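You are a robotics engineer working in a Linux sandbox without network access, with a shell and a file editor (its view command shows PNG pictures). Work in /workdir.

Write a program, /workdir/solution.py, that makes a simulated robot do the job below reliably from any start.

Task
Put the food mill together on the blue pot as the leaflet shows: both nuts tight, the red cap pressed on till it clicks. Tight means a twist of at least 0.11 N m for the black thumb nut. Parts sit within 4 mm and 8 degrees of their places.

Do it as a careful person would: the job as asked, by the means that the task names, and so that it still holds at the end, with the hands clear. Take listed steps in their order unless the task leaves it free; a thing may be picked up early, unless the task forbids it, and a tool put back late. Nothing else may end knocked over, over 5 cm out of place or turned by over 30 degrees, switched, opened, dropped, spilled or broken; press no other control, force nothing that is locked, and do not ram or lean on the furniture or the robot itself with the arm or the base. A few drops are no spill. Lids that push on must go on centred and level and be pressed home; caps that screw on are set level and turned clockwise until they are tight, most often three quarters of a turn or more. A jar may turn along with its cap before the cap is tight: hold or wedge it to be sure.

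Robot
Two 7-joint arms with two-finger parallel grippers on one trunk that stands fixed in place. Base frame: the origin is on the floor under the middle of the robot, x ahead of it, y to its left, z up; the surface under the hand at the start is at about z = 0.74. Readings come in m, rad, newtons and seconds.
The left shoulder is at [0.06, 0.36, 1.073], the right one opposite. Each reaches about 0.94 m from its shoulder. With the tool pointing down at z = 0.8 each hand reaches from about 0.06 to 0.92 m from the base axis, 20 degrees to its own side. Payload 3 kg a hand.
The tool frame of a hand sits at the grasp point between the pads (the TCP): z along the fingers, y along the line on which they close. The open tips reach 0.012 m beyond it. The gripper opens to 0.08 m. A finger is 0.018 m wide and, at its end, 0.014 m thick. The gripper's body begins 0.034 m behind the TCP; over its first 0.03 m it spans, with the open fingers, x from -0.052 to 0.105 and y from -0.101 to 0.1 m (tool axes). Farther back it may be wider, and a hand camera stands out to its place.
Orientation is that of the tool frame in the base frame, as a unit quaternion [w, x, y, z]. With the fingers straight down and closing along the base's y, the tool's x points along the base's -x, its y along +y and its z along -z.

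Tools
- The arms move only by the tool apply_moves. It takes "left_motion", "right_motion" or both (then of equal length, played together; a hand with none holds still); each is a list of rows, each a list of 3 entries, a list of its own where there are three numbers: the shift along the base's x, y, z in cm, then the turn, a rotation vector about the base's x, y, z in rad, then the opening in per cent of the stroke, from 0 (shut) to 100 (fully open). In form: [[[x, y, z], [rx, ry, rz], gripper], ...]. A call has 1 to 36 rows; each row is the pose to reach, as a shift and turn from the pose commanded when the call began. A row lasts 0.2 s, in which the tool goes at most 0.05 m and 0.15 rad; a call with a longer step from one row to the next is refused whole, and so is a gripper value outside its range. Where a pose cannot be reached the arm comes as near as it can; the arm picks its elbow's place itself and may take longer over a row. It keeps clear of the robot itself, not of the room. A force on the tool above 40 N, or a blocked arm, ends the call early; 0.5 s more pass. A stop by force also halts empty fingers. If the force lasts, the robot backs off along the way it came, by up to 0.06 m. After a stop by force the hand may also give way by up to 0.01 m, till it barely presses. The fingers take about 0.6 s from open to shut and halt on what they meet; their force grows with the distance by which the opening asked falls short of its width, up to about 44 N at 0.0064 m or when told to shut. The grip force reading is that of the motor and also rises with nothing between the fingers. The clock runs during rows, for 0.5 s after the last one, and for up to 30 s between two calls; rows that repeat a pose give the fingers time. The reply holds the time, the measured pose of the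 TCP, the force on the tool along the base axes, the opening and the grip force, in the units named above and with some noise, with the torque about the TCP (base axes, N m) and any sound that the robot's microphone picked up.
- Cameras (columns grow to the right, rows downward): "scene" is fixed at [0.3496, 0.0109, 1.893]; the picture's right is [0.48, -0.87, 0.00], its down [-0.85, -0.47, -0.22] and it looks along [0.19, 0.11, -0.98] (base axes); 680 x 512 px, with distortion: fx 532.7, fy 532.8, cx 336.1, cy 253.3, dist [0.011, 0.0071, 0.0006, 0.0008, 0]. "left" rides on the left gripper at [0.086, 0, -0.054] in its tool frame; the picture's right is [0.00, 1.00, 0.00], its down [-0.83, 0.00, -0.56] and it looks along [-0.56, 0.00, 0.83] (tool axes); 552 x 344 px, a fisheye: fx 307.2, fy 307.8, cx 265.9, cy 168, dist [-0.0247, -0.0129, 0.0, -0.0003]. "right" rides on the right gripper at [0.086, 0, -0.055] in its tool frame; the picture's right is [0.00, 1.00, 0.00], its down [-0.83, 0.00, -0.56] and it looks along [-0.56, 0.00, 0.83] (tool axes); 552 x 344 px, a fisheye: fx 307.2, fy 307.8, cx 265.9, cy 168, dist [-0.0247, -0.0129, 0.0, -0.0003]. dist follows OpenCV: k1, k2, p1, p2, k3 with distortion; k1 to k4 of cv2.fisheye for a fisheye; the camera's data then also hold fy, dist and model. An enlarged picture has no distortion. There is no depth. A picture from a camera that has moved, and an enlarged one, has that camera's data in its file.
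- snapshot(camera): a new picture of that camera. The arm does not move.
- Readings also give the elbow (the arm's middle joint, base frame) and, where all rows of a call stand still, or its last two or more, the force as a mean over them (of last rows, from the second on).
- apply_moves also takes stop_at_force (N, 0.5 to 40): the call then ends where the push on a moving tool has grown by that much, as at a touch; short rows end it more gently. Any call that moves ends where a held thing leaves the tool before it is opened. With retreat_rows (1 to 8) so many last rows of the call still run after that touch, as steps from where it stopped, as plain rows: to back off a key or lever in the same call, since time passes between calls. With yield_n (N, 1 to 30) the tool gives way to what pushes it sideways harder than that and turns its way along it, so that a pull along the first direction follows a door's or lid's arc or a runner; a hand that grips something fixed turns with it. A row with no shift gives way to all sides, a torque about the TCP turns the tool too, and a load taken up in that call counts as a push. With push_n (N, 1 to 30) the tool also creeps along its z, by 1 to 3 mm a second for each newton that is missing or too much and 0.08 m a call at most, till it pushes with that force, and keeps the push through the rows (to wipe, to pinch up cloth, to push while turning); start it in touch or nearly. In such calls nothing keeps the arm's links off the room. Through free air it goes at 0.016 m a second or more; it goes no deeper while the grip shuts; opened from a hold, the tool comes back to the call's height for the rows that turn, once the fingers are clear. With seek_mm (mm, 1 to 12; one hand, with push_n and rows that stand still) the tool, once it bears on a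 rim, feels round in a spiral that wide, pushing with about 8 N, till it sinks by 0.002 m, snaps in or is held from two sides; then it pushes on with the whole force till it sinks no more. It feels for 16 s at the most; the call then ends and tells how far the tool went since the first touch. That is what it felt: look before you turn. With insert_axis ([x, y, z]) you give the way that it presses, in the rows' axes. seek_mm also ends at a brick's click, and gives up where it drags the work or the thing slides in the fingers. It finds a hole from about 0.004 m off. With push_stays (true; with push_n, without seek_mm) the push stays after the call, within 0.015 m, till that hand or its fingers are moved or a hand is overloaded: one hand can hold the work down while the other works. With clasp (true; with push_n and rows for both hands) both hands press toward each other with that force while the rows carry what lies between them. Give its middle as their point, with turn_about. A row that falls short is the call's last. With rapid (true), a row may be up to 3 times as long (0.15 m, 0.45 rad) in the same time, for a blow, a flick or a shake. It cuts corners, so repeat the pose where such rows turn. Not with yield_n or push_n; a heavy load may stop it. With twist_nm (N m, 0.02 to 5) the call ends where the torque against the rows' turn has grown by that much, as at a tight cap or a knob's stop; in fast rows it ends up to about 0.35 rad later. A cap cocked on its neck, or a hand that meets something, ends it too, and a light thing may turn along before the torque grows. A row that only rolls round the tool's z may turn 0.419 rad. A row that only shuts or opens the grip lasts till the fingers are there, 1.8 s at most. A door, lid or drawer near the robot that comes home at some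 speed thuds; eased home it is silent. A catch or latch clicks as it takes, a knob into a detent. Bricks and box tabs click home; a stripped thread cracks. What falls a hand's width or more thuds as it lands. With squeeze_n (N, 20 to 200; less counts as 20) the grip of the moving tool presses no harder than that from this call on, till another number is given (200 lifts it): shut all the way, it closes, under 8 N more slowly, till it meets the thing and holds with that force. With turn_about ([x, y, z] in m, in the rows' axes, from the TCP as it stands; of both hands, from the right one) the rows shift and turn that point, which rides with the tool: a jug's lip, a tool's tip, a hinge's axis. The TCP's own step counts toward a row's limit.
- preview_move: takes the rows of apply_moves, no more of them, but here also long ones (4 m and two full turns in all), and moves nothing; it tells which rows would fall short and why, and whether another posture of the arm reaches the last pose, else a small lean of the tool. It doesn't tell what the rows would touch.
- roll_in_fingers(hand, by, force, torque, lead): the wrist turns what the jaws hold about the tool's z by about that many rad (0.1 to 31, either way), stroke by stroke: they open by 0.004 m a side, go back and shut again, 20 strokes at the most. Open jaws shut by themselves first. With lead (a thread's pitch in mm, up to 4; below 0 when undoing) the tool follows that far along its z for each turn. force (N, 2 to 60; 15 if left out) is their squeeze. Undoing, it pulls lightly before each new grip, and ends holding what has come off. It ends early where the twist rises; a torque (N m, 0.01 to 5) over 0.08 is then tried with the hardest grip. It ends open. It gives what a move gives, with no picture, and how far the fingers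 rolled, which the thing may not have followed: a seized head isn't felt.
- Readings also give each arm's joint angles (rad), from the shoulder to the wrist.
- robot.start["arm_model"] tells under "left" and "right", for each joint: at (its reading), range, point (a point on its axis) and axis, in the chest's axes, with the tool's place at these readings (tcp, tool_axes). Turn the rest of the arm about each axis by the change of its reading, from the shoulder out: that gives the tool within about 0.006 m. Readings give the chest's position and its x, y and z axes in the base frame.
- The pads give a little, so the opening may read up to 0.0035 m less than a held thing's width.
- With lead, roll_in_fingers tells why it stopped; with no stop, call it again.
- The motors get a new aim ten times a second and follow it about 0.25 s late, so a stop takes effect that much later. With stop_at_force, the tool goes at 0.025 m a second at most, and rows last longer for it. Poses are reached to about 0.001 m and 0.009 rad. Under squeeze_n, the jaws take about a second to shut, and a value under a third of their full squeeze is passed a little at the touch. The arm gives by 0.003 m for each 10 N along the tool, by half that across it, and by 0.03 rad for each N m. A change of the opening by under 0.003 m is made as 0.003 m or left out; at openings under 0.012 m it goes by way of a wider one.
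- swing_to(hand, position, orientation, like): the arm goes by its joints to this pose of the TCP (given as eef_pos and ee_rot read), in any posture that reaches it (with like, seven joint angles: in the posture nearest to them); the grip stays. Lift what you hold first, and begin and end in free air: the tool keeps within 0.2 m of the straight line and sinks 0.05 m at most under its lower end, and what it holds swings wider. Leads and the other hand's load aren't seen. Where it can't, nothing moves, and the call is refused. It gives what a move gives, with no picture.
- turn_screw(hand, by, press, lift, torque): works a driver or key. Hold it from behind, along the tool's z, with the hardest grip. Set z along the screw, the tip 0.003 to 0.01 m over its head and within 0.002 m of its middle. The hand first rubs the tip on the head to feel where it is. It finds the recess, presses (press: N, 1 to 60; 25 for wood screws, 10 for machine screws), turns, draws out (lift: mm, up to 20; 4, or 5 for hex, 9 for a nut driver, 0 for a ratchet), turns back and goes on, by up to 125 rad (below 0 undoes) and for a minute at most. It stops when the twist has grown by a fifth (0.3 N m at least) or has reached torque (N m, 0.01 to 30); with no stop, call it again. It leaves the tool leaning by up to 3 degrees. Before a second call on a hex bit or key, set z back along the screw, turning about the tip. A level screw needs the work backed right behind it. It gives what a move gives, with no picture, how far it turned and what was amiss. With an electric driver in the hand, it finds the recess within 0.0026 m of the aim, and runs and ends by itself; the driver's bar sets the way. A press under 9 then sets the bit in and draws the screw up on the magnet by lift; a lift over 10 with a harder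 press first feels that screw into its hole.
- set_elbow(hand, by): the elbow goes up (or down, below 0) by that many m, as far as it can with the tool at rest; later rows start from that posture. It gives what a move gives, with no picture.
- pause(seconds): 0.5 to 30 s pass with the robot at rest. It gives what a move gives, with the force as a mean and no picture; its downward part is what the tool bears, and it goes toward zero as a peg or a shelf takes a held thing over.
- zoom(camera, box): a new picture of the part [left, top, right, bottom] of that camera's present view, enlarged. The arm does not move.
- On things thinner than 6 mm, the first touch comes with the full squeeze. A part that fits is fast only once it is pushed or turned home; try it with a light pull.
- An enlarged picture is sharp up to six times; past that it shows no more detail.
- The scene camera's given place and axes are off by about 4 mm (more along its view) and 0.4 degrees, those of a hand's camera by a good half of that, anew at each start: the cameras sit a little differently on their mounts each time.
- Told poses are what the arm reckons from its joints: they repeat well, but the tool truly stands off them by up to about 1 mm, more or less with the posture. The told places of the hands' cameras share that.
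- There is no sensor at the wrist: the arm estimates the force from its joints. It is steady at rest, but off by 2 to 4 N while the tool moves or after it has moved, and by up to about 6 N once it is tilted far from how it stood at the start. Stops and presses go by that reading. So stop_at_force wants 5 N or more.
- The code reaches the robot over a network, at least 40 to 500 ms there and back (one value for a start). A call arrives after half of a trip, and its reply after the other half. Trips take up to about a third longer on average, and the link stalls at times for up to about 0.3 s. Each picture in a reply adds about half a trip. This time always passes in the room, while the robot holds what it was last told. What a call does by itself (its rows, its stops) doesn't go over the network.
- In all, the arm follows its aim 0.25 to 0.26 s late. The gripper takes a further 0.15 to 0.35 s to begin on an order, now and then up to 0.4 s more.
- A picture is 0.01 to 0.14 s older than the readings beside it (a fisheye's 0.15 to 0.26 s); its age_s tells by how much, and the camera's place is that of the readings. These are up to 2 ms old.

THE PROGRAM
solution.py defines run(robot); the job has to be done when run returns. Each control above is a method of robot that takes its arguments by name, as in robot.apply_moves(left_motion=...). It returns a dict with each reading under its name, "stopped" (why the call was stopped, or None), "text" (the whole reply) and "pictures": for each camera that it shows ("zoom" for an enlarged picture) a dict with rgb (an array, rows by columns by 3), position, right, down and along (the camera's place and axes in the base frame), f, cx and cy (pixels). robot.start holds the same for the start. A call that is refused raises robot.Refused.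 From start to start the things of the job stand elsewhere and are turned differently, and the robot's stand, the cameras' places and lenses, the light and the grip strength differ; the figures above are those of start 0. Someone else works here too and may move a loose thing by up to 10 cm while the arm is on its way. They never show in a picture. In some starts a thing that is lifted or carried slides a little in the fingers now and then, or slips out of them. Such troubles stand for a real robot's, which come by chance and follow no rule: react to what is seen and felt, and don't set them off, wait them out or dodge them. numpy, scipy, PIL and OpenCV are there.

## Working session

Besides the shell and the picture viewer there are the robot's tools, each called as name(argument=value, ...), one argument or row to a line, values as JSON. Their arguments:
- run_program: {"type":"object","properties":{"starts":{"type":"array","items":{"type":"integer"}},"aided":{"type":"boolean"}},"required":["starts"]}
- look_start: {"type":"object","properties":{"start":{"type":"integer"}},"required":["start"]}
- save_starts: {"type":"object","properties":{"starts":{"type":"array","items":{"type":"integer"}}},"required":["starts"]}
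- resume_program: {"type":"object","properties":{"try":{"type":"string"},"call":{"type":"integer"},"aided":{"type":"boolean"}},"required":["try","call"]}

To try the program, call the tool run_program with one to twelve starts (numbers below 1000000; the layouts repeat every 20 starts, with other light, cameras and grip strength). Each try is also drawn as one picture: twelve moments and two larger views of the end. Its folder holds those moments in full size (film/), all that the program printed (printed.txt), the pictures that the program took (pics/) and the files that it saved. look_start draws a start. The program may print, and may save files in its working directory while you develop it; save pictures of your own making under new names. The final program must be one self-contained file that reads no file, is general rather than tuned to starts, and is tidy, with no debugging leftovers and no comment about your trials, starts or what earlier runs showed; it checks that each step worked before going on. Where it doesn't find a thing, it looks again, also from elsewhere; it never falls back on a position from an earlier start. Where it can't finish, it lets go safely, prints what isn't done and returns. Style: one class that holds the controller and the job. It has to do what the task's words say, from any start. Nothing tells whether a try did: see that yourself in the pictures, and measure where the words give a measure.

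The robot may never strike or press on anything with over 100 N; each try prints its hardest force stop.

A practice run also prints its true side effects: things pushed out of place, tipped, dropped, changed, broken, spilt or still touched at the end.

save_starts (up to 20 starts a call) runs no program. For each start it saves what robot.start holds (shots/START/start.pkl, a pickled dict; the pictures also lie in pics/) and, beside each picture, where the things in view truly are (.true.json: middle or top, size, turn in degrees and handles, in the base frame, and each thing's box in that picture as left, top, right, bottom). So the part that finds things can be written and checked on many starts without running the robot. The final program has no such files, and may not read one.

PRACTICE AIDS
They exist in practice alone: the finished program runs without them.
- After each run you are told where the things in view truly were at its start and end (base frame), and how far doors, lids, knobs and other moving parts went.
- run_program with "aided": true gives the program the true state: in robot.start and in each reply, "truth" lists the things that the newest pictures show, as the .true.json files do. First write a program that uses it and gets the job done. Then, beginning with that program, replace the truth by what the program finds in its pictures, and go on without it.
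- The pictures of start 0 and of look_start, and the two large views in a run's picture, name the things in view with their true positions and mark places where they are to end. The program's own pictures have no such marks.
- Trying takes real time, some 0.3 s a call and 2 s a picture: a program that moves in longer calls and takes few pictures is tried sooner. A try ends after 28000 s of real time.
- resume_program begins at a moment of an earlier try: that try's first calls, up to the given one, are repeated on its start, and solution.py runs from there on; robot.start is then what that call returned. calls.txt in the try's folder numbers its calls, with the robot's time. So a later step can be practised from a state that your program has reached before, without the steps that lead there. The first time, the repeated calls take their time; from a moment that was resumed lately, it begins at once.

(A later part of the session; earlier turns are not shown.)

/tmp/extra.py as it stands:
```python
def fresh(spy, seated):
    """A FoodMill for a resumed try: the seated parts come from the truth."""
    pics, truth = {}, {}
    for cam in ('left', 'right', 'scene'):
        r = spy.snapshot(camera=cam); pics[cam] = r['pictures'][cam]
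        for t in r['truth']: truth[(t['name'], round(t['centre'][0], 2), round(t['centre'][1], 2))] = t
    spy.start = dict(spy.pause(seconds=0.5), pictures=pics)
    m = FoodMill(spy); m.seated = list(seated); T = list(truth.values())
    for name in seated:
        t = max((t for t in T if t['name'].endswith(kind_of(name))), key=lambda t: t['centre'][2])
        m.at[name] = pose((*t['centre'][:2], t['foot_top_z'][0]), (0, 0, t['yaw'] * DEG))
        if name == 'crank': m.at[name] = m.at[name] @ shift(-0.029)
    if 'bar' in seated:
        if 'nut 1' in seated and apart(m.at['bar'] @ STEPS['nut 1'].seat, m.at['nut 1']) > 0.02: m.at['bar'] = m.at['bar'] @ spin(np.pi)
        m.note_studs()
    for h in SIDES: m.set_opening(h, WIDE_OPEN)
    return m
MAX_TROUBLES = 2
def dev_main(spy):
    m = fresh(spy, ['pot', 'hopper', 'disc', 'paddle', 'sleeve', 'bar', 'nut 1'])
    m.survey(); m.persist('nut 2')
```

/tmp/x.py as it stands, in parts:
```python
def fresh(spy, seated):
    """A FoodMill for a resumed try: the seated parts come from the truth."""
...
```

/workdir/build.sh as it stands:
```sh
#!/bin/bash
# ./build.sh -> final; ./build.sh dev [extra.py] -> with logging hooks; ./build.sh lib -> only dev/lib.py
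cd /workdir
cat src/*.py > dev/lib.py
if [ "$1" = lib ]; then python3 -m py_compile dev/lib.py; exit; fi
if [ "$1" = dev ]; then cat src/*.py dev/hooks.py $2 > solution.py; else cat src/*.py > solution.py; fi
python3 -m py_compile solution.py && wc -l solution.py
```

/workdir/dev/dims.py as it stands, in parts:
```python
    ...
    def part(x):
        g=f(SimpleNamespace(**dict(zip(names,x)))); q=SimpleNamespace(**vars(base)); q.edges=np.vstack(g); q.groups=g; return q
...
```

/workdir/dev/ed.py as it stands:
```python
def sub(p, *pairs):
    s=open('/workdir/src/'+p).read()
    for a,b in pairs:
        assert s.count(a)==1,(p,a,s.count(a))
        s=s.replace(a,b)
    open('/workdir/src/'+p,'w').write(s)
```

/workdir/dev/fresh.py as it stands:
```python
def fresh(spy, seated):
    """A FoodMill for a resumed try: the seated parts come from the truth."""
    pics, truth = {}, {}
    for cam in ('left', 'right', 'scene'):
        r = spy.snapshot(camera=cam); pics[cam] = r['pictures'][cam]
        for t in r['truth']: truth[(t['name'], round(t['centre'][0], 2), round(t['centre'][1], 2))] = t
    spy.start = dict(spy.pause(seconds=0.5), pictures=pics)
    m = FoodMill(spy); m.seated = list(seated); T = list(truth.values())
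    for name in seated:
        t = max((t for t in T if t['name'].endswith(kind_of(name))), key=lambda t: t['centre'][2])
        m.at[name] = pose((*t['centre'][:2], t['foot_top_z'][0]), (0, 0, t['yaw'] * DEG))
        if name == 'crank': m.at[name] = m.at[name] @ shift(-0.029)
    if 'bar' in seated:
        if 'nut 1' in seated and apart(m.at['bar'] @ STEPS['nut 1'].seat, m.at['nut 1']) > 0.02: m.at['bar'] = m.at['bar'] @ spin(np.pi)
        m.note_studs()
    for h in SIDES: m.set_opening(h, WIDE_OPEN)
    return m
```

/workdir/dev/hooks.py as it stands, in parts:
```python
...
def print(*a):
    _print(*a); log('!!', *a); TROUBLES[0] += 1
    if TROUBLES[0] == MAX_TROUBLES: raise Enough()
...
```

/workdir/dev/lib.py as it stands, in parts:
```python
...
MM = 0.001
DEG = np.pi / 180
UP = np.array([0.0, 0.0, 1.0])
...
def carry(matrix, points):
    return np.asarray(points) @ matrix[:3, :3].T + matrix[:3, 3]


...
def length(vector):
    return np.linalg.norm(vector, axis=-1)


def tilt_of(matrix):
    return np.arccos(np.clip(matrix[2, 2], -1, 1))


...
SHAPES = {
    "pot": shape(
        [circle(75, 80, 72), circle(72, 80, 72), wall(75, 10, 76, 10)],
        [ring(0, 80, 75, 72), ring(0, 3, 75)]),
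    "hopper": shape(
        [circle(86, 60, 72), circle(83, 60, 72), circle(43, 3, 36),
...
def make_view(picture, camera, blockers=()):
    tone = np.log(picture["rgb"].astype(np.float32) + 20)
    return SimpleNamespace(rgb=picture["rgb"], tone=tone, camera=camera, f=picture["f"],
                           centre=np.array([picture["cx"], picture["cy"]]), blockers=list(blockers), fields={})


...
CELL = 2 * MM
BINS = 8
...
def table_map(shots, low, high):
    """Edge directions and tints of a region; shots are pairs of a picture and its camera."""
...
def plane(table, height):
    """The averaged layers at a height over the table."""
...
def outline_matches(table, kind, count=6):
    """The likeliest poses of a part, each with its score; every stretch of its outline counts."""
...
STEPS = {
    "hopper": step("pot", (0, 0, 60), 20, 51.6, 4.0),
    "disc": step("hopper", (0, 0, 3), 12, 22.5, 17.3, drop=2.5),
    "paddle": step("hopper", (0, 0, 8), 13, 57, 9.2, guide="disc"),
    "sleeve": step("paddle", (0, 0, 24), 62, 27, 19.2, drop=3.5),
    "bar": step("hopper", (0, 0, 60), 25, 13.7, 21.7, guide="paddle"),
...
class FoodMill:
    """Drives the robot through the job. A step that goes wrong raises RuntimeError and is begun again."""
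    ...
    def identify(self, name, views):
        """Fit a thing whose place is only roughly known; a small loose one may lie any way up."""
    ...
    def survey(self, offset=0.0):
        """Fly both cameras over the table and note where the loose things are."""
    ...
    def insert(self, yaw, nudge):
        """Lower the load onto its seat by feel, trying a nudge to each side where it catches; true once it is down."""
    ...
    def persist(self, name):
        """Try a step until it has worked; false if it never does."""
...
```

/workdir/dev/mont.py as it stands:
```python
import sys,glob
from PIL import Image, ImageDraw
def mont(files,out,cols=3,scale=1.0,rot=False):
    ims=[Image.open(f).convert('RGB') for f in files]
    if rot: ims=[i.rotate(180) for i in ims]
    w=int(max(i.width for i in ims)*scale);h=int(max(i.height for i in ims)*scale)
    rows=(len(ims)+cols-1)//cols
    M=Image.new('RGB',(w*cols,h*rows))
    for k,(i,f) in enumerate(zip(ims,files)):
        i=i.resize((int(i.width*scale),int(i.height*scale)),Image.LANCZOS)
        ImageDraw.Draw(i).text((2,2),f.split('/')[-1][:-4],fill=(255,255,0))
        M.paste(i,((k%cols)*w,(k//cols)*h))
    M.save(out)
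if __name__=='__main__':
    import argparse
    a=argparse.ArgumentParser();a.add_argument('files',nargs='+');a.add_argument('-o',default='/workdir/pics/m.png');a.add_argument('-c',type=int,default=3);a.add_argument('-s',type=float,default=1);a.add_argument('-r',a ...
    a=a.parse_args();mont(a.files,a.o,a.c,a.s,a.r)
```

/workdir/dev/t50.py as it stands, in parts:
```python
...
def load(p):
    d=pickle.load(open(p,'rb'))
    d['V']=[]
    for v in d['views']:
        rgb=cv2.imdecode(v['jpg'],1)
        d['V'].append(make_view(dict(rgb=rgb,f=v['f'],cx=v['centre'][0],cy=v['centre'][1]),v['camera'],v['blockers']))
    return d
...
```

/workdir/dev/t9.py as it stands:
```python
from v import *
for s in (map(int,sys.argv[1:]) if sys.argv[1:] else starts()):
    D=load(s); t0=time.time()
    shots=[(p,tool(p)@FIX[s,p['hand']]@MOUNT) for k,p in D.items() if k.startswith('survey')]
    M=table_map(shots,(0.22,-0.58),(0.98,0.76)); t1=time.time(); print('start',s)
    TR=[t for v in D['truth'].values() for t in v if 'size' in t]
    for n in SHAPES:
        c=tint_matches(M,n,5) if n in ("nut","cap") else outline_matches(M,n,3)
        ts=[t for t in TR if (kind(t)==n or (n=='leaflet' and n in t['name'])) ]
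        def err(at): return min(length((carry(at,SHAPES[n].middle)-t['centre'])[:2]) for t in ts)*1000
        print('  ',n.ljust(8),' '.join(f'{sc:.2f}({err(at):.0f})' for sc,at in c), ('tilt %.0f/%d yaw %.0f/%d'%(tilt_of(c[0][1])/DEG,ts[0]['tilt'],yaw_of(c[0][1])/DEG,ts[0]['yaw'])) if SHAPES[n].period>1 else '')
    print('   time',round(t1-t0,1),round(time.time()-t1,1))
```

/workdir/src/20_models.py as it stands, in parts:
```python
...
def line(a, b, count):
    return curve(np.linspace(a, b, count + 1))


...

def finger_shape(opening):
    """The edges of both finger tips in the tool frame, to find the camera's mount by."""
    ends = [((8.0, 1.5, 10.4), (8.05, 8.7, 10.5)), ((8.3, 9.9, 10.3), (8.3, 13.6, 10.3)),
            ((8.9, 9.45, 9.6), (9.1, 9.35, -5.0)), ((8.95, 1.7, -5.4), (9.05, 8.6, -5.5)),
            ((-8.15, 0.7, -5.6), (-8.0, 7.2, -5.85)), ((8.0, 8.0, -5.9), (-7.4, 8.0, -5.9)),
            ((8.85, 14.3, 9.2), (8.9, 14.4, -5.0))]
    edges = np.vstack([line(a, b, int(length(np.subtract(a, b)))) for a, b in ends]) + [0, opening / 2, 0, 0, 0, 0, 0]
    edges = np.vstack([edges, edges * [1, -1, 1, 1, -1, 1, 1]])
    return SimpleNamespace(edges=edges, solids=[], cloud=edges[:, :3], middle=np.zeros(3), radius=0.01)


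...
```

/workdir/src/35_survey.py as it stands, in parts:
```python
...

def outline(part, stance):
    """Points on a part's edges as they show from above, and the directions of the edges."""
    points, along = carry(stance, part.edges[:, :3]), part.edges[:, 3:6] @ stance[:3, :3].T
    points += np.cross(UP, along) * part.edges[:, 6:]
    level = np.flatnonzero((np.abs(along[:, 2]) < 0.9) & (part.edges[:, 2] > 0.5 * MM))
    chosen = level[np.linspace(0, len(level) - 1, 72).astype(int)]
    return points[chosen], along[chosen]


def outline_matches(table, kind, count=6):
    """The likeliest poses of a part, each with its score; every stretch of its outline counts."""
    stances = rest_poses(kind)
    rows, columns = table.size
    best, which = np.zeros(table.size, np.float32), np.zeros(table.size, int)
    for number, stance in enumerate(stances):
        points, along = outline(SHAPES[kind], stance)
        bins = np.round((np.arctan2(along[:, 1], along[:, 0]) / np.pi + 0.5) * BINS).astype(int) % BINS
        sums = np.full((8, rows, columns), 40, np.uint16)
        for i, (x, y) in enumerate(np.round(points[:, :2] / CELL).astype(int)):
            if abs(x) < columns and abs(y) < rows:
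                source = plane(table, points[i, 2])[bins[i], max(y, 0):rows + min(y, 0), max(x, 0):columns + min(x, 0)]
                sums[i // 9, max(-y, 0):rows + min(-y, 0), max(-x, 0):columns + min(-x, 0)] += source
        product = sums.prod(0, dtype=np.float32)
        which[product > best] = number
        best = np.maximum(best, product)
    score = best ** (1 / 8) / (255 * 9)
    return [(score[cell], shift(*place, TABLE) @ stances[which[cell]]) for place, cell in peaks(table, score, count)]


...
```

```bash
cd /workdir; cut -c1-260 runs/050_start205/log.txt | grep -v "^  File\|^    [a-z~]" | head -70
```

```text
    #4 t=1302.7 l [ 359.7  629.9 1060.7] w 0.0799 F [1.1, -2.5, -0.6] M [0.33, -0.01, -0.12] {'seconds': 0.5} 
survey #6 t=1304.7 cpu=1
  fit1 #9 fingers q=0.95 at [ 460.9 -318.6 1033. ] moved [ 2.3  0.8 -5. ] tilt 158.1 yaw -1.5  0.3s
    #22 t=1328.2 r [ 359.9 -630.3 1060.1] w 0.0795 F [1.1, 0.0, -0.1] M [-0.04, 0.14, 0.06] {'hand': 'right', 'position': [0.36, -0.63, 1.06], 'orientation': [0.0, 0.0, 1.0, 0.0], 'like': [-0.73, -0.5, 0.0, 2.5, 0.0, 1.15, -0.73]} 
  fit2 #25 fingers q=0.98 at [ 459.8  119.3 1035.8] moved [ 1.5 -0.3 -0.5] tilt 157.8 yaw -1.9  0.4s
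    {'pot': [675.0, 266.0, 740.0], 'hopper': [674.0, 267.0, 800.0], 'disc': [675.0, 266.0, 803.0], 'paddle': [674.0, 266.0, 807.0], 'sleeve': [675.0, 266.0, 831.0], 'bar': [674.0, 267.0, 860.0], 'nut 1': [620.0, 186.0, 868.0], 'nut 2': [729.0, 348.0, 868.0], '
survey #42 t=1350.7 cpu=9 0.03
    {'pot': [675.0, 266.0, 740.0], 'hopper': [674.0, 267.0, 800.0], 'disc': [675.0, 266.0, 803.0], 'paddle': [674.0, 266.0, 807.0], 'sleeve': [675.0, 266.0, 831.0], 'bar': [674.0, 267.0, 860.0], 'nut 1': [620.0, 186.0, 868.0], 'nut 2': [729.0, 348.0, 868.0], '
survey #74 t=1398.6 cpu=15 -0.03
    #76 t=1409.0 l [ 360.5  630.3 1059.7] w 0.0799 F [-1.3, -2.2, 0.2] M [0.28, -0.15, -0.08] {'hand': 'left', 'position': [0.36, 0.63, 1.06], 'orientation': [0.0, 0.0, 1.0, 0.0], 'like': [-0.73, -0.5, 0.0, 2.5, 0.0, 1.15, -0.73]} 
    {'pot': [675.0, 266.0, 740.0], 'hopper': [674.0, 267.0, 800.0], 'disc': [675.0, 266.0, 803.0], 'paddle': [674.0, 266.0, 807.0], 'sleeve': [675.0, 266.0, 831.0], 'bar': [674.0, 267.0, 860.0], 'nut 1': [620.0, 186.0, 868.0], 'nut 2': [729.0, 348.0, 868.0], '
[{'name': 'mill crank', 'centre': [0.637, -0.195, 0.756], 'size': [0.078, 0.024, 0.046], 'yaw': 113.0, 'tilt': 91, 'foot_top_z': [0.737, 0.774]}]
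survey #107 t=1448.3 cpu=22
    {'pot': [675.0, 266.0, 740.0], 'hopper': [674.0, 267.0, 800.0], 'disc': [675.0, 266.0, 803.0], 'paddle': [674.0, 266.0, 807.0], 'sleeve': [675.0, 266.0, 831.0], 'bar': [674.0, 267.0, 860.0], 'nut 1': [620.0, 186.0, 868.0], 'nut 2': [729.0, 348.0, 868.0], '
install #139 t=1495.2 cpu=30 crank J [[-0.85, 0.7, 0.84], [-0.368, -0.452, -0.346]]
  fit3 #144 crank q=0.27 at [ 640.1 -165.1  757.6] moved [2.1 0.9 3.6] tilt 91.8 yaw -52.7 err [36.4 14.9 -4.3] T.tilt 91 T.yaw 113.0 0.3s
  fit4 #144 crank q=0.34 at [ 641.4 -165.4  753.5] moved [ 3.4  0.6 -0.5] tilt 96.3 yaw -57.1 err [37.3 13.9 -8.3] T.tilt 91 T.yaw 113.0 0.4s
  fit5 #144 crank q=0.39 at [ 644.4 -173.1  751.3] moved [ 6.4 -7.1 -2.7] tilt 72.6 yaw -5.3 err [ 39.6  20.5 -22.7] T.tilt 91 T.yaw 113.0 0.9s
  fit6 #148 crank q=0.32 at [ 636.7 -167.6  759. ] moved [-1.3 -1.6  5. ] tilt 91.7 yaw -50.8 err [33.7 14.1 -2.4] T.tilt 91 T.yaw 113.0 0.4s
  fit7 #148 crank q=0.33 at [ 639.2 -168.   762.4] moved [ 1.2 -2.   8.4] tilt 100.8 yaw -46.9 err [34.5 12.9 -4.7] T.tilt 91 T.yaw 113.0 0.5s
  fit8 #148 crank q=0.37 at [ 637.5 -168.5  766.9] moved [-0.5 -2.5 12.9] tilt 94.5 yaw -39.4 err [33.2 14.2 -1. ] T.tilt 91 T.yaw 113.0 1.2s
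survey #148 t=1521.0 cpu=34 0.03
    {'pot': [675.0, 266.0, 740.0], 'hopper': [674.0, 267.0, 800.0], 'disc': [675.0, 266.0, 803.0], 'paddle': [674.0, 266.0, 807.0], 'sleeve': [675.0, 266.0, 831.0], 'bar': [674.0, 267.0, 860.0], 'nut 1': [620.0, 186.0, 868.0], 'nut 2': [729.0, 348.0, 868.0], '
  fit9 #183 crank q=0.26 at [409.5 507.7 746.7] moved [-4.5  3.7 -7.3] tilt 88.6 yaw -89.3 err [-200.7  677.6   -5. ] T.tilt 91 T.yaw 113.0 0.3s
  fit10 #183 crank q=0.30 at [414.4 513.9 737.1] moved [  0.4   9.9 -16.9] tilt 73.0 yaw -91.2 err [-199.   682.1   -9.2] T.tilt 91 T.yaw 113.0 0.5s
  fit11 #183 crank q=0.29 at [418.8 520.5 722.4] moved [  4.8  16.5 -31.6] tilt 71.3 yaw -95.6 err [-195.8  688.9  -21.2] T.tilt 91 T.yaw 113.0 1.1s
  fit12 #187 crank q=0.25 at [411.5 501.4 762.3] moved [-2.5 -2.6  8.3] tilt 88.1 yaw -70.5 err [-198.7  671.5    1.2] T.tilt 91 T.yaw 113.0 0.4s
  fit13 #187 crank q=0.37 at [412.5 511.6 750.8] moved [-1.5  7.6 -3.2] tilt 82.3 yaw -72.4 err [-198.8  680.4   -8.7] T.tilt 91 T.yaw 113.0 0.5s
  fit14 #187 crank q=0.30 at [412.7 487.  748.6] moved [ -1.3 -17.   -5.4] tilt 84.1 yaw -73.5 err [-199.4  655.1  -11.8] T.tilt 91 T.yaw 113.0 1.0s
    #189 t=1593.7 l [ 359.9  629.9 1059.7] w 0.0799 F [0.0, -2.7, -0.9] M [0.33, -0.08, -0.15] {'hand': 'left', 'position': [0.36, 0.63, 1.06], 'orientation': [0.0, 0.0, 1.0, 0.0], 'like': [-0.73, -0.5, 0.0, 2.5, 0.0, 1.15, -0.73]} 
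  fit15 #193 crank q=0.50 at [ 670.8 -213.3  751.8] moved [-1.2  2.7 -2.2] tilt 91.0 yaw 106.7 err [ 2.6  1.5 -3.4] T.tilt 91 T.yaw 113.0 0.4s
  fit16 #193 crank q=0.78 at [ 670.  -212.2  753.1] moved [-2.   3.8 -0.9] tilt 92.8 yaw 104.7 err [ 0.3 -0.1  0.3] T.tilt 91 T.yaw 113.0 0.6s
plan_fitting #193 t=1601.1 cpu=47 crank
plan_transfer #193 t=1601.1 cpu=47 crank
   -> left pitch/yaw at pick [ 17.8 -41.1   0. ] -157 goal (array([620. , -60. , 743.4]), 18)
pick #193 t=1601.1 cpu=51 crank left
  fit17 #197 crank q=0.03 at [ 666.8 -217.8  751.9] moved [-3.1 -5.7 -1.2] tilt 92.8 yaw 100.5 err [31.4 62.2  3.4] T.tilt 82 T.yaw 111.0 0.2s
Traceback (most recent call last):
RuntimeError: the crank is no longer where it was

!! sp)
RuntimeError: the crank is no longer where it was

!! end t=1616.8 calls=197 cpu=51 real=277
```

```bash
cd /workdir/runs/050_start205; ls film; python3 /workdir/dev/mont.py fit016_crank.jpg fit017_crank.jpg film/1[01]* -c 2 -s 0.6
```

```text
00_0s.png
01_34s.png
02_100s.png
03_156s.png
04_220s.png
05_346s.png
06_477s.png
07_836s.png
08_1015s.png
09_1187s.png
10_1444s.png
11_1617s.png
```

View /workdir/pics/m.png

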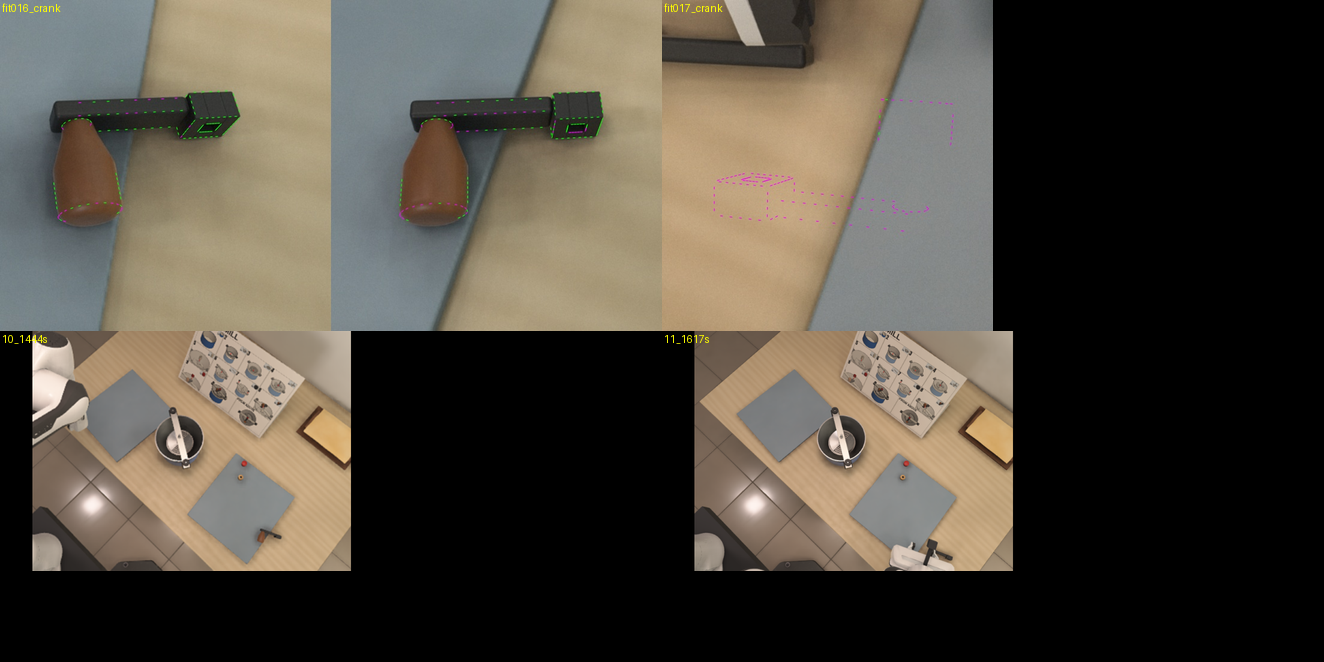

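```bash
cd /workdir; cat > dev/t62.py <<'E'
import sys,json,glob,time,pickle; sys.path.insert(0,'/workdir/dev')
from lib import *
np.set_printoptions(precision=1, suppress=True, linewidth=170)
def load_shots(f): return [(dict(p,rgb=cv2.imdecode(p['rgb'],1)),c) for p,c in pickle.load(open(f,'rb'))]
if __name__=='__main__':
  for f in sys.argv[1:]:
    M=table_map(load_shots(f),(0.2,-0.62),(1.02,0.8)); t=time.time()
    print([(round(float(sc),2),(carry(at,SHAPES['crank'].middle)*1000).round().tolist()[:2],round(tilt_of(at)/DEG)) for sc,at in outline_matches(M,'crank',5)],round(time.time()-t,1))
  r,c=np.array([(-0.195+0.62)/CELL,(0.637-0.2)/CELL]).astype(int)
  ims=[np.vstack([plane(M,h*MM)[:BINS].max(0)[r-35:r+35,c-35:c+35],plane(M,h*MM)[BINS][r-35:r+35,c-35:c+35]]) for h in (4,8,12,16,20,24,28)]
  cv2.imwrite('/workdir/pics/m.png',cv2.resize(np.hstack(ims),None,fx=3,fy=3,interpolation=cv2.INTER_NEAREST))
E
python3 dev/t62.py runs/050_start205/shots0*.pkl
```

```text
[(0.38, [640.0, -195.0], 90), (0.34, [443.0, 401.0], 90), (0.34, [450.0, 441.0], 90), (0.33, [442.0, 458.0], 90), (0.32, [443.0, 471.0], 90)] 1.8
[(0.37, [442.0, 480.0], 90), (0.35, [443.0, 421.0], 90), (0.35, [642.0, -195.0], 90), (0.34, [450.0, 449.0], 90), (0.33, [451.0, 451.0], 90)] 2.0
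[(0.39, [640.0, -195.0], 90), (0.33, [450.0, 443.0], 90), (0.33, [441.0, 405.0], 90), (0.32, [449.0, 447.0], 90), (0.32, [441.0, 439.0], 90)] 2.1
[(0.37, [640.0, -195.0], 90), (0.35, [443.0, 399.0], 90), (0.34, [450.0, 439.0], 90), (0.34, [442.0, 458.0], 90), (0.33, [443.0, 455.0], 90)] 2.1
[(0.37, [442.0, 480.0], 90), (0.34, [642.0, -195.0], 90), (0.34, [443.0, 421.0], 90), (0.34, [443.0, 403.0], 90), (0.34, [450.0, 443.0], 90)] 2.1
```

View /workdir/pics/m.png

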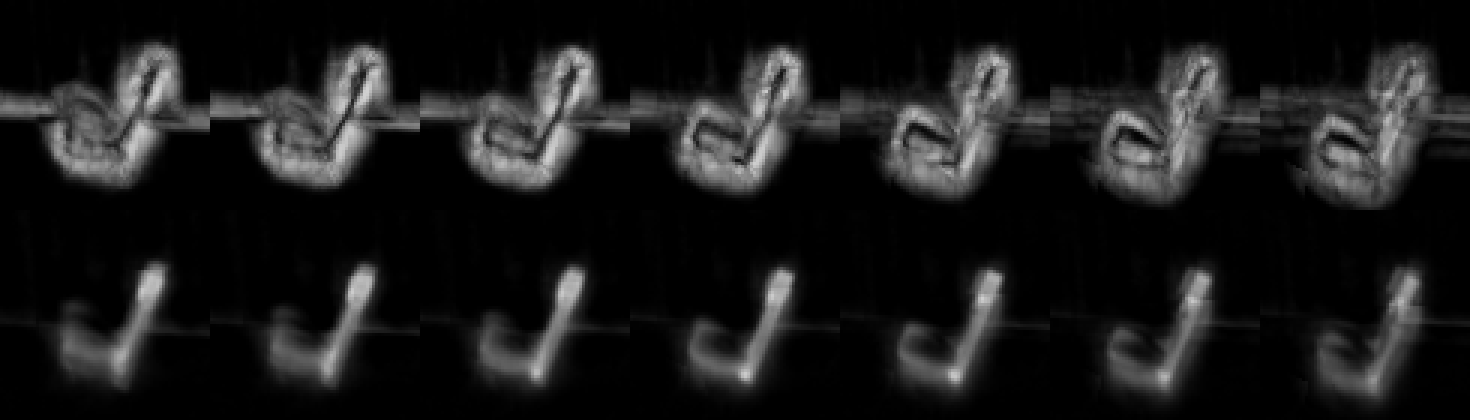

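```bash
cd /workdir; cat > /tmp/e.py <<'E'
import sys; sys.path.insert(0,'/workdir/dev')
from ed import sub
sub('35_survey.py',
('''def outline(part, stance):
    """Points on a part's edges as they show from above, and the directions of the edges."""
    points, along = carry(stance, part.edges[:, :3]), part.edges[:, 3:6] @ stance[:3, :3].T
    points += np.cross(UP, along) * part.edges[:, 6:]
    level = np.flatnonzero((np.abs(along[:, 2]) < 0.9) & (part.edges[:, 2] > 0.5 * MM))
    chosen = level[np.linspace(0, len(level) - 1, 72).astype(int)]
    return points[chosen], along[chosen]
''','''def outline(kind, stance):
    """Points on a part's edges as they show from above, and the directions of the edges."""
    edges = SHAPES[kind].edges
    edges = edges[(edges[:, 6] == 0) & (np.abs(edges[:, 5]) < 0.9) & (edges[:, 2] > 0.5 * MM)]
    edges = edges[np.linspace(0, len(edges) - 1, 72).astype(int)] if tilt_of(stance) < 80 * DEG else CRANK_PROFILE
    return carry(stance, edges[:, :3]), edges[:, 3:6] @ stance[:3, :3].T
'''),
('outline(SHAPES[kind], stance)','outline(kind, stance)'))
sub('20_models.py',
('''def finger_shape(opening):''','''CRANK_PROFILE = np.vstack([line((x0, 0, z0), (x1, 0, z1), 9) for x0, z0, x1, z1 in (
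    (-11, 0, -11, 12), (-9, 14, 9, 14), (13, 9, 46, 9), (50, 10, 44, 27), (44, 28, 44, 42), (48, 46, 64, 46),
    (68, 42, 68, 22), (62, 0, -8, -1))])


def finger_shape(opening):'''))
E
python3 /tmp/e.py; ./build.sh lib; python3 dev/t62.py runs/050_start205/shots0*.pkl; sed -i 's/for n in SHAPES:/for n in ("crank",):/' dev/t9.py; cd dev; python3 t9.py | grep crank
```

```text
[(0.48, [638.0, -198.0], 90), (0.28, [658.0, -194.0], 0), (0.21, [897.0, 166.0], 0), (0.21, [647.0, 172.0], 90), (0.21, [641.0, -201.0], 90)] 2.0
[(0.43, [640.0, -198.0], 90), (0.25, [653.0, -187.0], 0), (0.23, [889.0, 403.0], 0), (0.22, [888.0, 409.0], 0), (0.21, [640.0, -202.0], 90)] 1.9
[(0.47, [638.0, -196.0], 90), (0.27, [658.0, -196.0], 0), (0.23, [662.0, 211.0], 90), (0.23, [923.0, 102.0], 90), (0.22, [947.0, 299.0], 90)] 2.0
[(0.46, [638.0, -198.0], 90), (0.28, [658.0, -194.0], 0), (0.21, [643.0, 171.0], 90), (0.21, [890.0, 405.0], 0), (0.21, [638.0, -204.0], 90)] 1.8
[(0.42, [638.0, -198.0], 90), (0.25, [653.0, -187.0], 0), (0.23, [640.0, -204.0], 90), (0.22, [889.0, 403.0], 0), (0.21, [639.0, 164.0], 90)] 1.9
   crank    0.37(1) 0.29(4) 0.25(442) tilt 0/0 yaw 106/103
   crank    0.41(1) 0.30(622) 0.28(1) tilt 0/0 yaw 150/153
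   crank    0.42(2) 0.29(468) 0.29(1) tilt 0/0 yaw -173/-175
   crank    0.44(2) 0.32(137) 0.31(411) tilt 0/0 yaw 156/155
   crank    0.40(1) 0.30(7) 0.25(120) tilt 0/0 yaw 69/69
   crank    0.41(2) 0.28(1) 0.26(569) tilt 0/0 yaw 94/93
   crank    0.43(2) 0.29(5) 0.24(652) tilt 0/0 yaw -117/-115
   crank    0.41(1) 0.29(3) 0.26(522) tilt 0/0 yaw -67/-70
   crank    0.46(1) 0.27(4) 0.26(448) tilt 0/0 yaw -23/-24
   crank    0.44(0) 0.29(5) 0.22(646) tilt 0/0 yaw -117/-115
```

```bash
cd /workdir; cat > dev/t63.py <<'E'
import sys,glob,time,pickle,random; sys.path.insert(0,'/workdir/dev')
from lib import *
np.set_printoptions(precision=1, suppress=True, linewidth=170)
def views_of(d):
    return [make_view(dict(rgb=cv2.imdecode(v['jpg'],1),f=v['f'],cx=v['centre'][0],cy=v['centre'][1]),v['camera'],v['blockers']) for v in d['views']]
cases=[]
for f in sorted(glob.glob('/workdir/runs/0[2-5]*/fit*_nut.pkl')+glob.glob('/workdir/runs/0[2-5]*/fit*_cap.pkl')+glob.glob('/workdir/runs/0[2-5]*/fit*_sleeve.pkl')):
    d=pickle.load(open(f,'rb'))
    if len(d['views'])!=2 or d['tries']!=3000 or abs(d['spread'][2]-5*MM)>1e-6 or d['start'][2,3]>0.78 or not d['truth']: continue
    mid=carry(d['start'],SHAPES[d['kind']].middle); t=min(d['truth'],key=lambda t:length(mid-t['centre']))
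    if length((mid-t['centre'])[:2])<0.012: cases.append((f,d['kind'],t))
odd=[c for c in cases if c[2]['tilt']>20 and not (c[1]=='sleeve' and c[2]['tilt']>170)]; up=[c for c in cases if c not in odd]; random.seed(1); random.shuffle(up)
print(len(odd),len(up))
k=int(sys.argv[1])
for f,kind,t in (odd+[c for c in up if c[1]=='nut'][:30]+[c for c in up if c[1]=='cap'][:20]+[c for c in up if c[1]=='sleeve'][:6])[k::2]:
    d=pickle.load(open(f,'rb')); m=FoodMill.__new__(FoodMill); m.seated=[]; m.at={kind:d['start']}; t0=time.time()
    at,q=m.identify(kind,views_of(d)); e=(carry(at,SHAPES[kind].middle)-t['centre'])*1000
    print(f[14:],f"q {q:.2f} first {d['q']:.2f} tilt {tilt_of(at)/DEG:.0f}/{t['tilt']}",e,round(time.time()-t0,1),'BAD' if abs(tilt_of(at)/DEG-t['tilt'])>8 or length(e)>2.5 else '',flush=True)
E
(python3 dev/t63.py 0 > /tmp/a0 & python3 dev/t63.py 1 > /tmp/a1; wait); cat /tmp/a0 /tmp/a1 | sort -t_ -k3
```

```text
13 217
13 217
043_start176/fit144_cap.pkl q 0.61 first 0.58 tilt 2/0 [-0.2 -0.  -0.2] 2.7 
029_start47/fit019_cap.pkl q 0.62 first 0.63 tilt 2/0 [-0.7 -0.2  0.3] 2.5 
035_start94/fit123_cap.pkl q 0.70 first 0.85 tilt 0/0 [-0.6 -0.4  0.7] 2.5 
029_start42/fit023_cap.pkl q 0.78 first 0.87 tilt 179/180 [ 0.2 -0.4  0.4] 0.6 
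026_start31/fit215_cap.pkl q 0.81 first 0.85 tilt 0/0 [-0.1  0.2  1.3] 0.5 
029_start41/fit025_cap.pkl q 0.82 first 0.31 tilt 87/87 [-0.8 -0.2 -0.1] 3.0 
035_start93/fit150_cap.pkl q 0.83 first 0.74 tilt 0/0 [-0.2  0.5  0.6] 0.6 
026_start4/fit147_cap.pkl q 0.83 first 0.98 tilt 0/0 [-0.7  0.2 -1. ] 0.6 
035_start86/fit197_cap.pkl q 0.85 first 0.88 tilt 0/0 [-0.4 -0.8  0.3] 0.6 
026_start18/fit163_cap.pkl q 0.86 first 0.83 tilt 1/0 [ 0.2 -0.7 -0.4] 0.5 
030_start67/fit136_cap.pkl q 0.88 first 0.92 tilt 0/0 [-0.6 -0.2  0.6] 0.6 
043_start164/fit177_cap.pkl q 0.89 first 0.93 tilt 0/0 [-0.5 -0.8 -0.3] 0.5 
026_start13/fit153_cap.pkl q 0.89 first 0.94 tilt 0/0 [0.4 0.  0.3] 0.5 
035_start96/fit143_cap.pkl q 0.89 first 0.95 tilt 0/0 [-0.8  0.1  0.3] 0.5 
026_start16/fit166_cap.pkl q 0.90 first 0.95 tilt 0/0 [-0.6  0.2  0.4] 0.5 
043_start179/fit169_cap.pkl q 0.90 first 0.95 tilt 0/0 [-1.3  0.4  0.4] 0.6 
029_start44/fit018_cap.pkl q 0.92 first 0.86 tilt 1/0 [ 0.1 -0.2 -0.8] 0.6 
030_start65/fit147_cap.pkl q 0.94 first 0.97 tilt 0/0 [ 0.3 -0.1  0.4] 0.6 
043_start192/fit153_cap.pkl q 0.95 first 0.97 tilt 0/0 [0.5 0.2 0.2] 0.6 
033_start90/fit164_cap.pkl q 0.95 first 0.98 tilt 1/0 [-0.7  0.1  0.1] 0.6 
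030_start72/fit119_cap.pkl q 0.96 first 0.99 tilt 0/0 [0.5 0.1 0.2] 0.6 
033_start82/fit156_cap.pkl q 0.97 first 0.98 tilt 0/0 [ 0.5  0.2 -0.1] 0.5 
026_start31/fit121_nut.pkl q 0.43 first 0.14 tilt 5/0 [-0.5 -0.3 -0.9] 9.6 
030_start67/fit095_nut.pkl q 0.61 first 0.64 tilt 1/0 [-0.2  0.  -0.4] 11.6 
026_start16/fit079_nut.pkl q 0.65 first 0.70 tilt 1/0 [-0.3  0.2  0.8] 11.5 
030_start63/fit070_nut.pkl q 0.69 first 0.71 tilt 1/0 [-1.  -0.9  0.3] 9.2 
035_start86/fit124_nut.pkl q 0.70 first 0.69 tilt 91/90 [-0.5 -0.3 -0.6] 10.6 
026_start18/fit109_nut.pkl q 0.70 first 0.70 tilt 0/0 [-0.9  1.1 -0.3] 11.2 
026_start34/fit076_nut.pkl q 0.70 first 0.70 tilt 1/0 [-0.2  0.5  0.8] 11.5 
026_start26/fit111_nut.pkl q 0.70 first 0.72 tilt 92/90 [ 0.8  0.  -0.8] 9.9 
043_start171/fit144_nut.pkl q 0.73 first 0.18 tilt 1/0 [-0.2 -0.2 -0.6] 11.4 
026_start17/fit081_nut.pkl q 0.73 first 0.74 tilt 1/0 [-0.3 -0.   0.3] 12.0 
026_start31/fit132_nut.pkl q 0.74 first 0.18 tilt 1/0 [-1.3 -0.7  0.7] 9.6 
033_start84/fit070_nut.pkl q 0.74 first 0.73 tilt 1/0 [-1.3  0.7  0.9] 9.7 
033_start82/fit099_nut.pkl q 0.75 first 0.22 tilt 1/0 [-0.   0.3  0.2] 9.6 
043_start171/fit110_nut.pkl q 0.75 first 0.43 tilt 1/0 [-0.3 -0.1  0.4] 1.3 
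030_start65/fit071_nut.pkl q 0.75 first 0.75 tilt 1/0 [-0.2  0.4 -1. ] 11.5 
026_start17/fit114_nut.pkl q 0.76 first 0.74 tilt 1/0 [ 0.3 -0.5 -0.2] 1.7 
030_start60/fit072_nut.pkl q 0.77 first 0.34 tilt 0/0 [1.  0.  0.8] 1.3 
033_start89/fit123_nut.pkl q 0.77 first 0.79 tilt 0/0 [ 0.1 -0.1 -0.2] 1.6 
035_start86/fit093_nut.pkl q 0.77 first 0.83 tilt 1/0 [ 0.1  0.1 -0.3] 1.4 
035_start86/fit136_nut.pkl q 0.78 first 0.46 tilt 1/0 [ 0.1 -0.2  0.1] 1.4 
035_start94/fit071_nut.pkl q 0.78 first 0.79 tilt 1/0 [ 0.1  0.1 -0.6] 1.5 
048_start206/fit038_nut.pkl q 0.79 first 0.57 tilt 178/180 [-1.1  0.3  0.1] 1.4 
043_start164/fit114_nut.pkl q 0.79 first 0.77 tilt 0/0 [-1.5  0.9  0.8] 1.2 
026_start31/fit109_nut.pkl q 0.80 first 0.28 tilt 90/90 [-0.5 -0.8 -0.3] 5.4 
033_start88/fit094_nut.pkl q 0.80 first 0.78 tilt 1/0 [-0.   0.5  0.6] 1.8 
030_start66/fit140_nut.pkl q 0.80 first 0.79 tilt 1/0 [ 0.2  0.1 -0. ] 1.4 
048_start206/fit003_nut.pkl q 0.81 first 0.25 tilt 90/90 [ 0.1 -0.2 -0. ] 5.9 
026_start26/fit123_nut.pkl q 0.82 first 0.48 tilt 1/0 [-0.4  0.4  0.2] 1.5 
030_start66/fit113_nut.pkl q 0.82 first 0.51 tilt 1/0 [-0.4  0.1 -0.4] 1.5 
026_start18/fit087_nut.pkl q 0.82 first 0.81 tilt 1/0 [ 0.6  0.9 -0.9] 1.6 
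030_start74/fit069_nut.pkl q 0.82 first 0.82 tilt 0/0 [1.  0.  0.1] 1.5 
035_start81/fit075_nut.pkl q 0.82 first 0.85 tilt 0/0 [1.4 0.9 0. ] 1.5 
026_start34/fit108_nut.pkl q 0.83 first 0.82 tilt 1/0 [-0.2  0.3 -0. ] 1.2 
033_start88/fit129_nut.pkl q 0.83 first 0.82 tilt 1/0 [-0.8  0.9 -0. ] 1.4 
043_start171/fit132_nut.pkl q 0.84 first 0.33 tilt 91/90 [ 0.4 -0.4 -1.2] 5.5 
033_start96/fit115_nut.pkl q 0.84 first 0.84 tilt 1/0 [-0.8 -0.4 -0.1] 1.3 
026_start26/fit099_nut.pkl q 0.85 first 0.43 tilt 90/90 [ 0.8 -0.1 -1.1] 5.6 
030_start66/fit099_nut.pkl q 0.85 first 0.48 tilt 90/90 [ 0.4  0.3 -1.1] 5.9 
030_start66/fit111_nut.pkl q 0.86 first 0.87 tilt 90/90 [-0.1  0.6 -0.3] 1.5 
035_start86/fit112_nut.pkl q 0.87 first 0.47 tilt 90/90 [ 0.8 -0.2 -1.1] 5.6 
033_start89/fit044_sleeve.pkl q 0.70 first 0.70 tilt 0/0 [ 0.  -1.4 -0.3] 3.4 
033_start89/fit051_sleeve.pkl q 0.92 first 0.23 tilt 91/90 [ 0.3 -0.3  0.3] 3.7 
026_start34/fit043_sleeve.pkl q 0.94 first 0.95 tilt 0/0 [-0.1 -0.1  0.2] 0.7 
043_start171/fit079_sleeve.pkl q 0.96 first 0.96 tilt 0/0 [-0.1  0.1 -0.3] 0.8 
030_start65/fit043_sleeve.pkl q 0.98 first 0.98 tilt 0/0 [ 0.2 -0.2 -0.7] 0.9 
035_start96/fit043_sleeve.pkl q 0.99 first 0.94 tilt 0/0 [-0.3 -0.6  0.4] 0.8 
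026_start4/fit044_sleeve.pkl q 1.00 first 1.00 tilt 0/0 [-0.6  0.3 -1. ] 0.7 
```

```bash
cd /workdir; cat dev/fresh.py - > /tmp/x.py <<'E'
MAX_TROUBLES = 5
def dev_main(spy):
    T = {t['name'] for t in spy.snapshot(camera='scene')['truth']}
    nuts = [t for t in spy.truth if t['name'].endswith('nut') and t['centre'][2] > 0.85]
    m = fresh(spy, ['pot', 'hopper', 'disc', 'paddle', 'sleeve', 'bar', 'nut 1'])
    if len(nuts) == 2: m.at['nut 2'] = m.at['bar'] @ STEPS['nut 2'].seat; m.seated.append('nut 2')
    m.survey(); m.tighten = lambda name: None
    print('result', m.persist('crank' if len(nuts) == 2 else 'nut 2'))
E
./build.sh dev /tmp/x.py
```

```text
1705 solution.py
```

resume_program(
  try="047_start205",
  call=473,
  aided=true,
)

```text
start 205: the program ran to its end; ended at 1580 s after 149 calls; force stops 0; side effects: none; picture: runs/051_start205/film.png
truly, at the start (base frame, m): blue enamel pot middle [0.674, 0.266, 0.78], turned -11.0 degrees; mill hopper middle [0.673, 0.522, 0.788], turned -95.0 degrees; sieve disc middle [0.743, -0.176, 0.757], turned -68.0 degrees; mill paddle middle [0.656, 0.082, 0.79], turned -133.0 degrees; spacer sleeve middle [0.532, 0.259, 0.754], turned 2.0 degrees; cross bar middle [0.546, 0.626, 0.752], turned -104.0 degrees; mill crank middle [0.635, -0.101, 0.771], turned 108.0 degrees; black thumb nut middle [0.458, 0.003, 0.748], turned 32.0 degrees; black thumb nut middle [0.548, 0.167, 0.748], turned -72.0 degrees; red spindle cap middle [0.788, 0.042, 0.757], turned -45.0 degrees; paddle board middle [0.661, -0.051, 0.752], turned -87.0 degrees; hopper board middle [0.628, 0.526, 0.744], turned -95.0 degrees
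truly, at the end (base frame, m): blue enamel pot middle [0.675, 0.267, 0.78], turned -9.0 degrees; mill hopper middle [0.674, 0.267, 0.841], turned -124.0 degrees; sieve disc middle [0.675, 0.266, 0.812], turned -47.0 degrees; mill paddle middle [0.674, 0.266, 0.85], turned 57.0 degrees; spacer sleeve middle [0.675, 0.266, 0.845], turned -38.0 degrees; cross bar middle [0.674, 0.267, 0.864], turned -124.0 degrees; mill crank middle [0.7, 0.25, 0.891], turned -33.0 degrees; black thumb nut middle [0.62, 0.186, 0.876], turned 23.0 degrees; black thumb nut middle [0.729, 0.349, 0.876], turned -169.0 degrees; red spindle cap middle [0.788, 0.042, 0.757], turned -45.0 degrees; food mill leaflet middle [0.997, 0.276, 0.873], turned -88.0 degrees; paddle board middle [0.661, -0.051, 0.752], turned -87.0 degrees; hopper board middle [0.628, 0.526, 0.744], turned -95.0 degrees
crank: the crank is no longer where it was
result True
end t=1579.7 calls=149 cpu=35 real=257
```

resume_program(
  try="047_start206",
  call=397,
  aided=true,
)

```text
start 206: the program ran to its end; ended at 1196 s after 109 calls; force stops 0; side effects: none; picture: runs/052_start206/film.png
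truly, at the start (base frame, m): blue enamel pot middle [0.565, 0.161, 0.78], turned -27.0 degrees; mill hopper middle [0.53, 0.447, 0.788], turned -115.0 degrees; sieve disc middle [0.607, -0.229, 0.757], turned 152.0 degrees; mill paddle middle [0.56, -0.06, 0.794], turned -90.0 degrees; spacer sleeve middle [0.327, 0.142, 0.754], turned -40.0 degrees; cross bar middle [0.344, 0.496, 0.752], turned 100.0 degrees; mill crank middle [0.439, -0.111, 0.771], turned -175.0 degrees; black thumb nut middle [0.308, -0.198, 0.752], turned -87.0 degrees; black thumb nut middle [0.653, -0.058, 0.748], turned 29.0 degrees; red spindle cap middle [0.569, -0.334, 0.749], turned 51.0 degrees; paddle board middle [0.48, -0.125, 0.752], turned -90.0 degrees; food mill leaflet middle [0.832, 0.17, 0.873], turned -76.0 degrees; hopper board middle [0.478, 0.473, 0.744], turned -92.0 degrees
truly, at the end (base frame, m): blue enamel pot middle [0.565, 0.16, 0.78], turned -27.0 degrees; mill hopper middle [0.565, 0.16, 0.841], turned -128.0 degrees; sieve disc middle [0.564, 0.16, 0.812], turned -176.0 degrees; mill paddle middle [0.565, 0.161, 0.85], turned -128.0 degrees; spacer sleeve middle [0.564, 0.161, 0.845], turned -56.0 degrees; cross bar middle [0.564, 0.161, 0.864], turned 52.0 degrees; mill crank middle [0.44, -0.111, 0.771], turned -175.0 degrees; black thumb nut middle [0.504, 0.083, 0.882], turned 90.0 degrees; black thumb nut middle [0.625, 0.238, 0.876], turned 19.0 degrees; red spindle cap middle [0.569, -0.334, 0.749], turned 51.0 degrees; paddle board middle [0.481, -0.125, 0.752], turned -90.0 degrees; food mill leaflet middle [0.832, 0.17, 0.873], turned -76.0 degrees
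result True
end t=1195.6 calls=109 cpu=42 real=216
```

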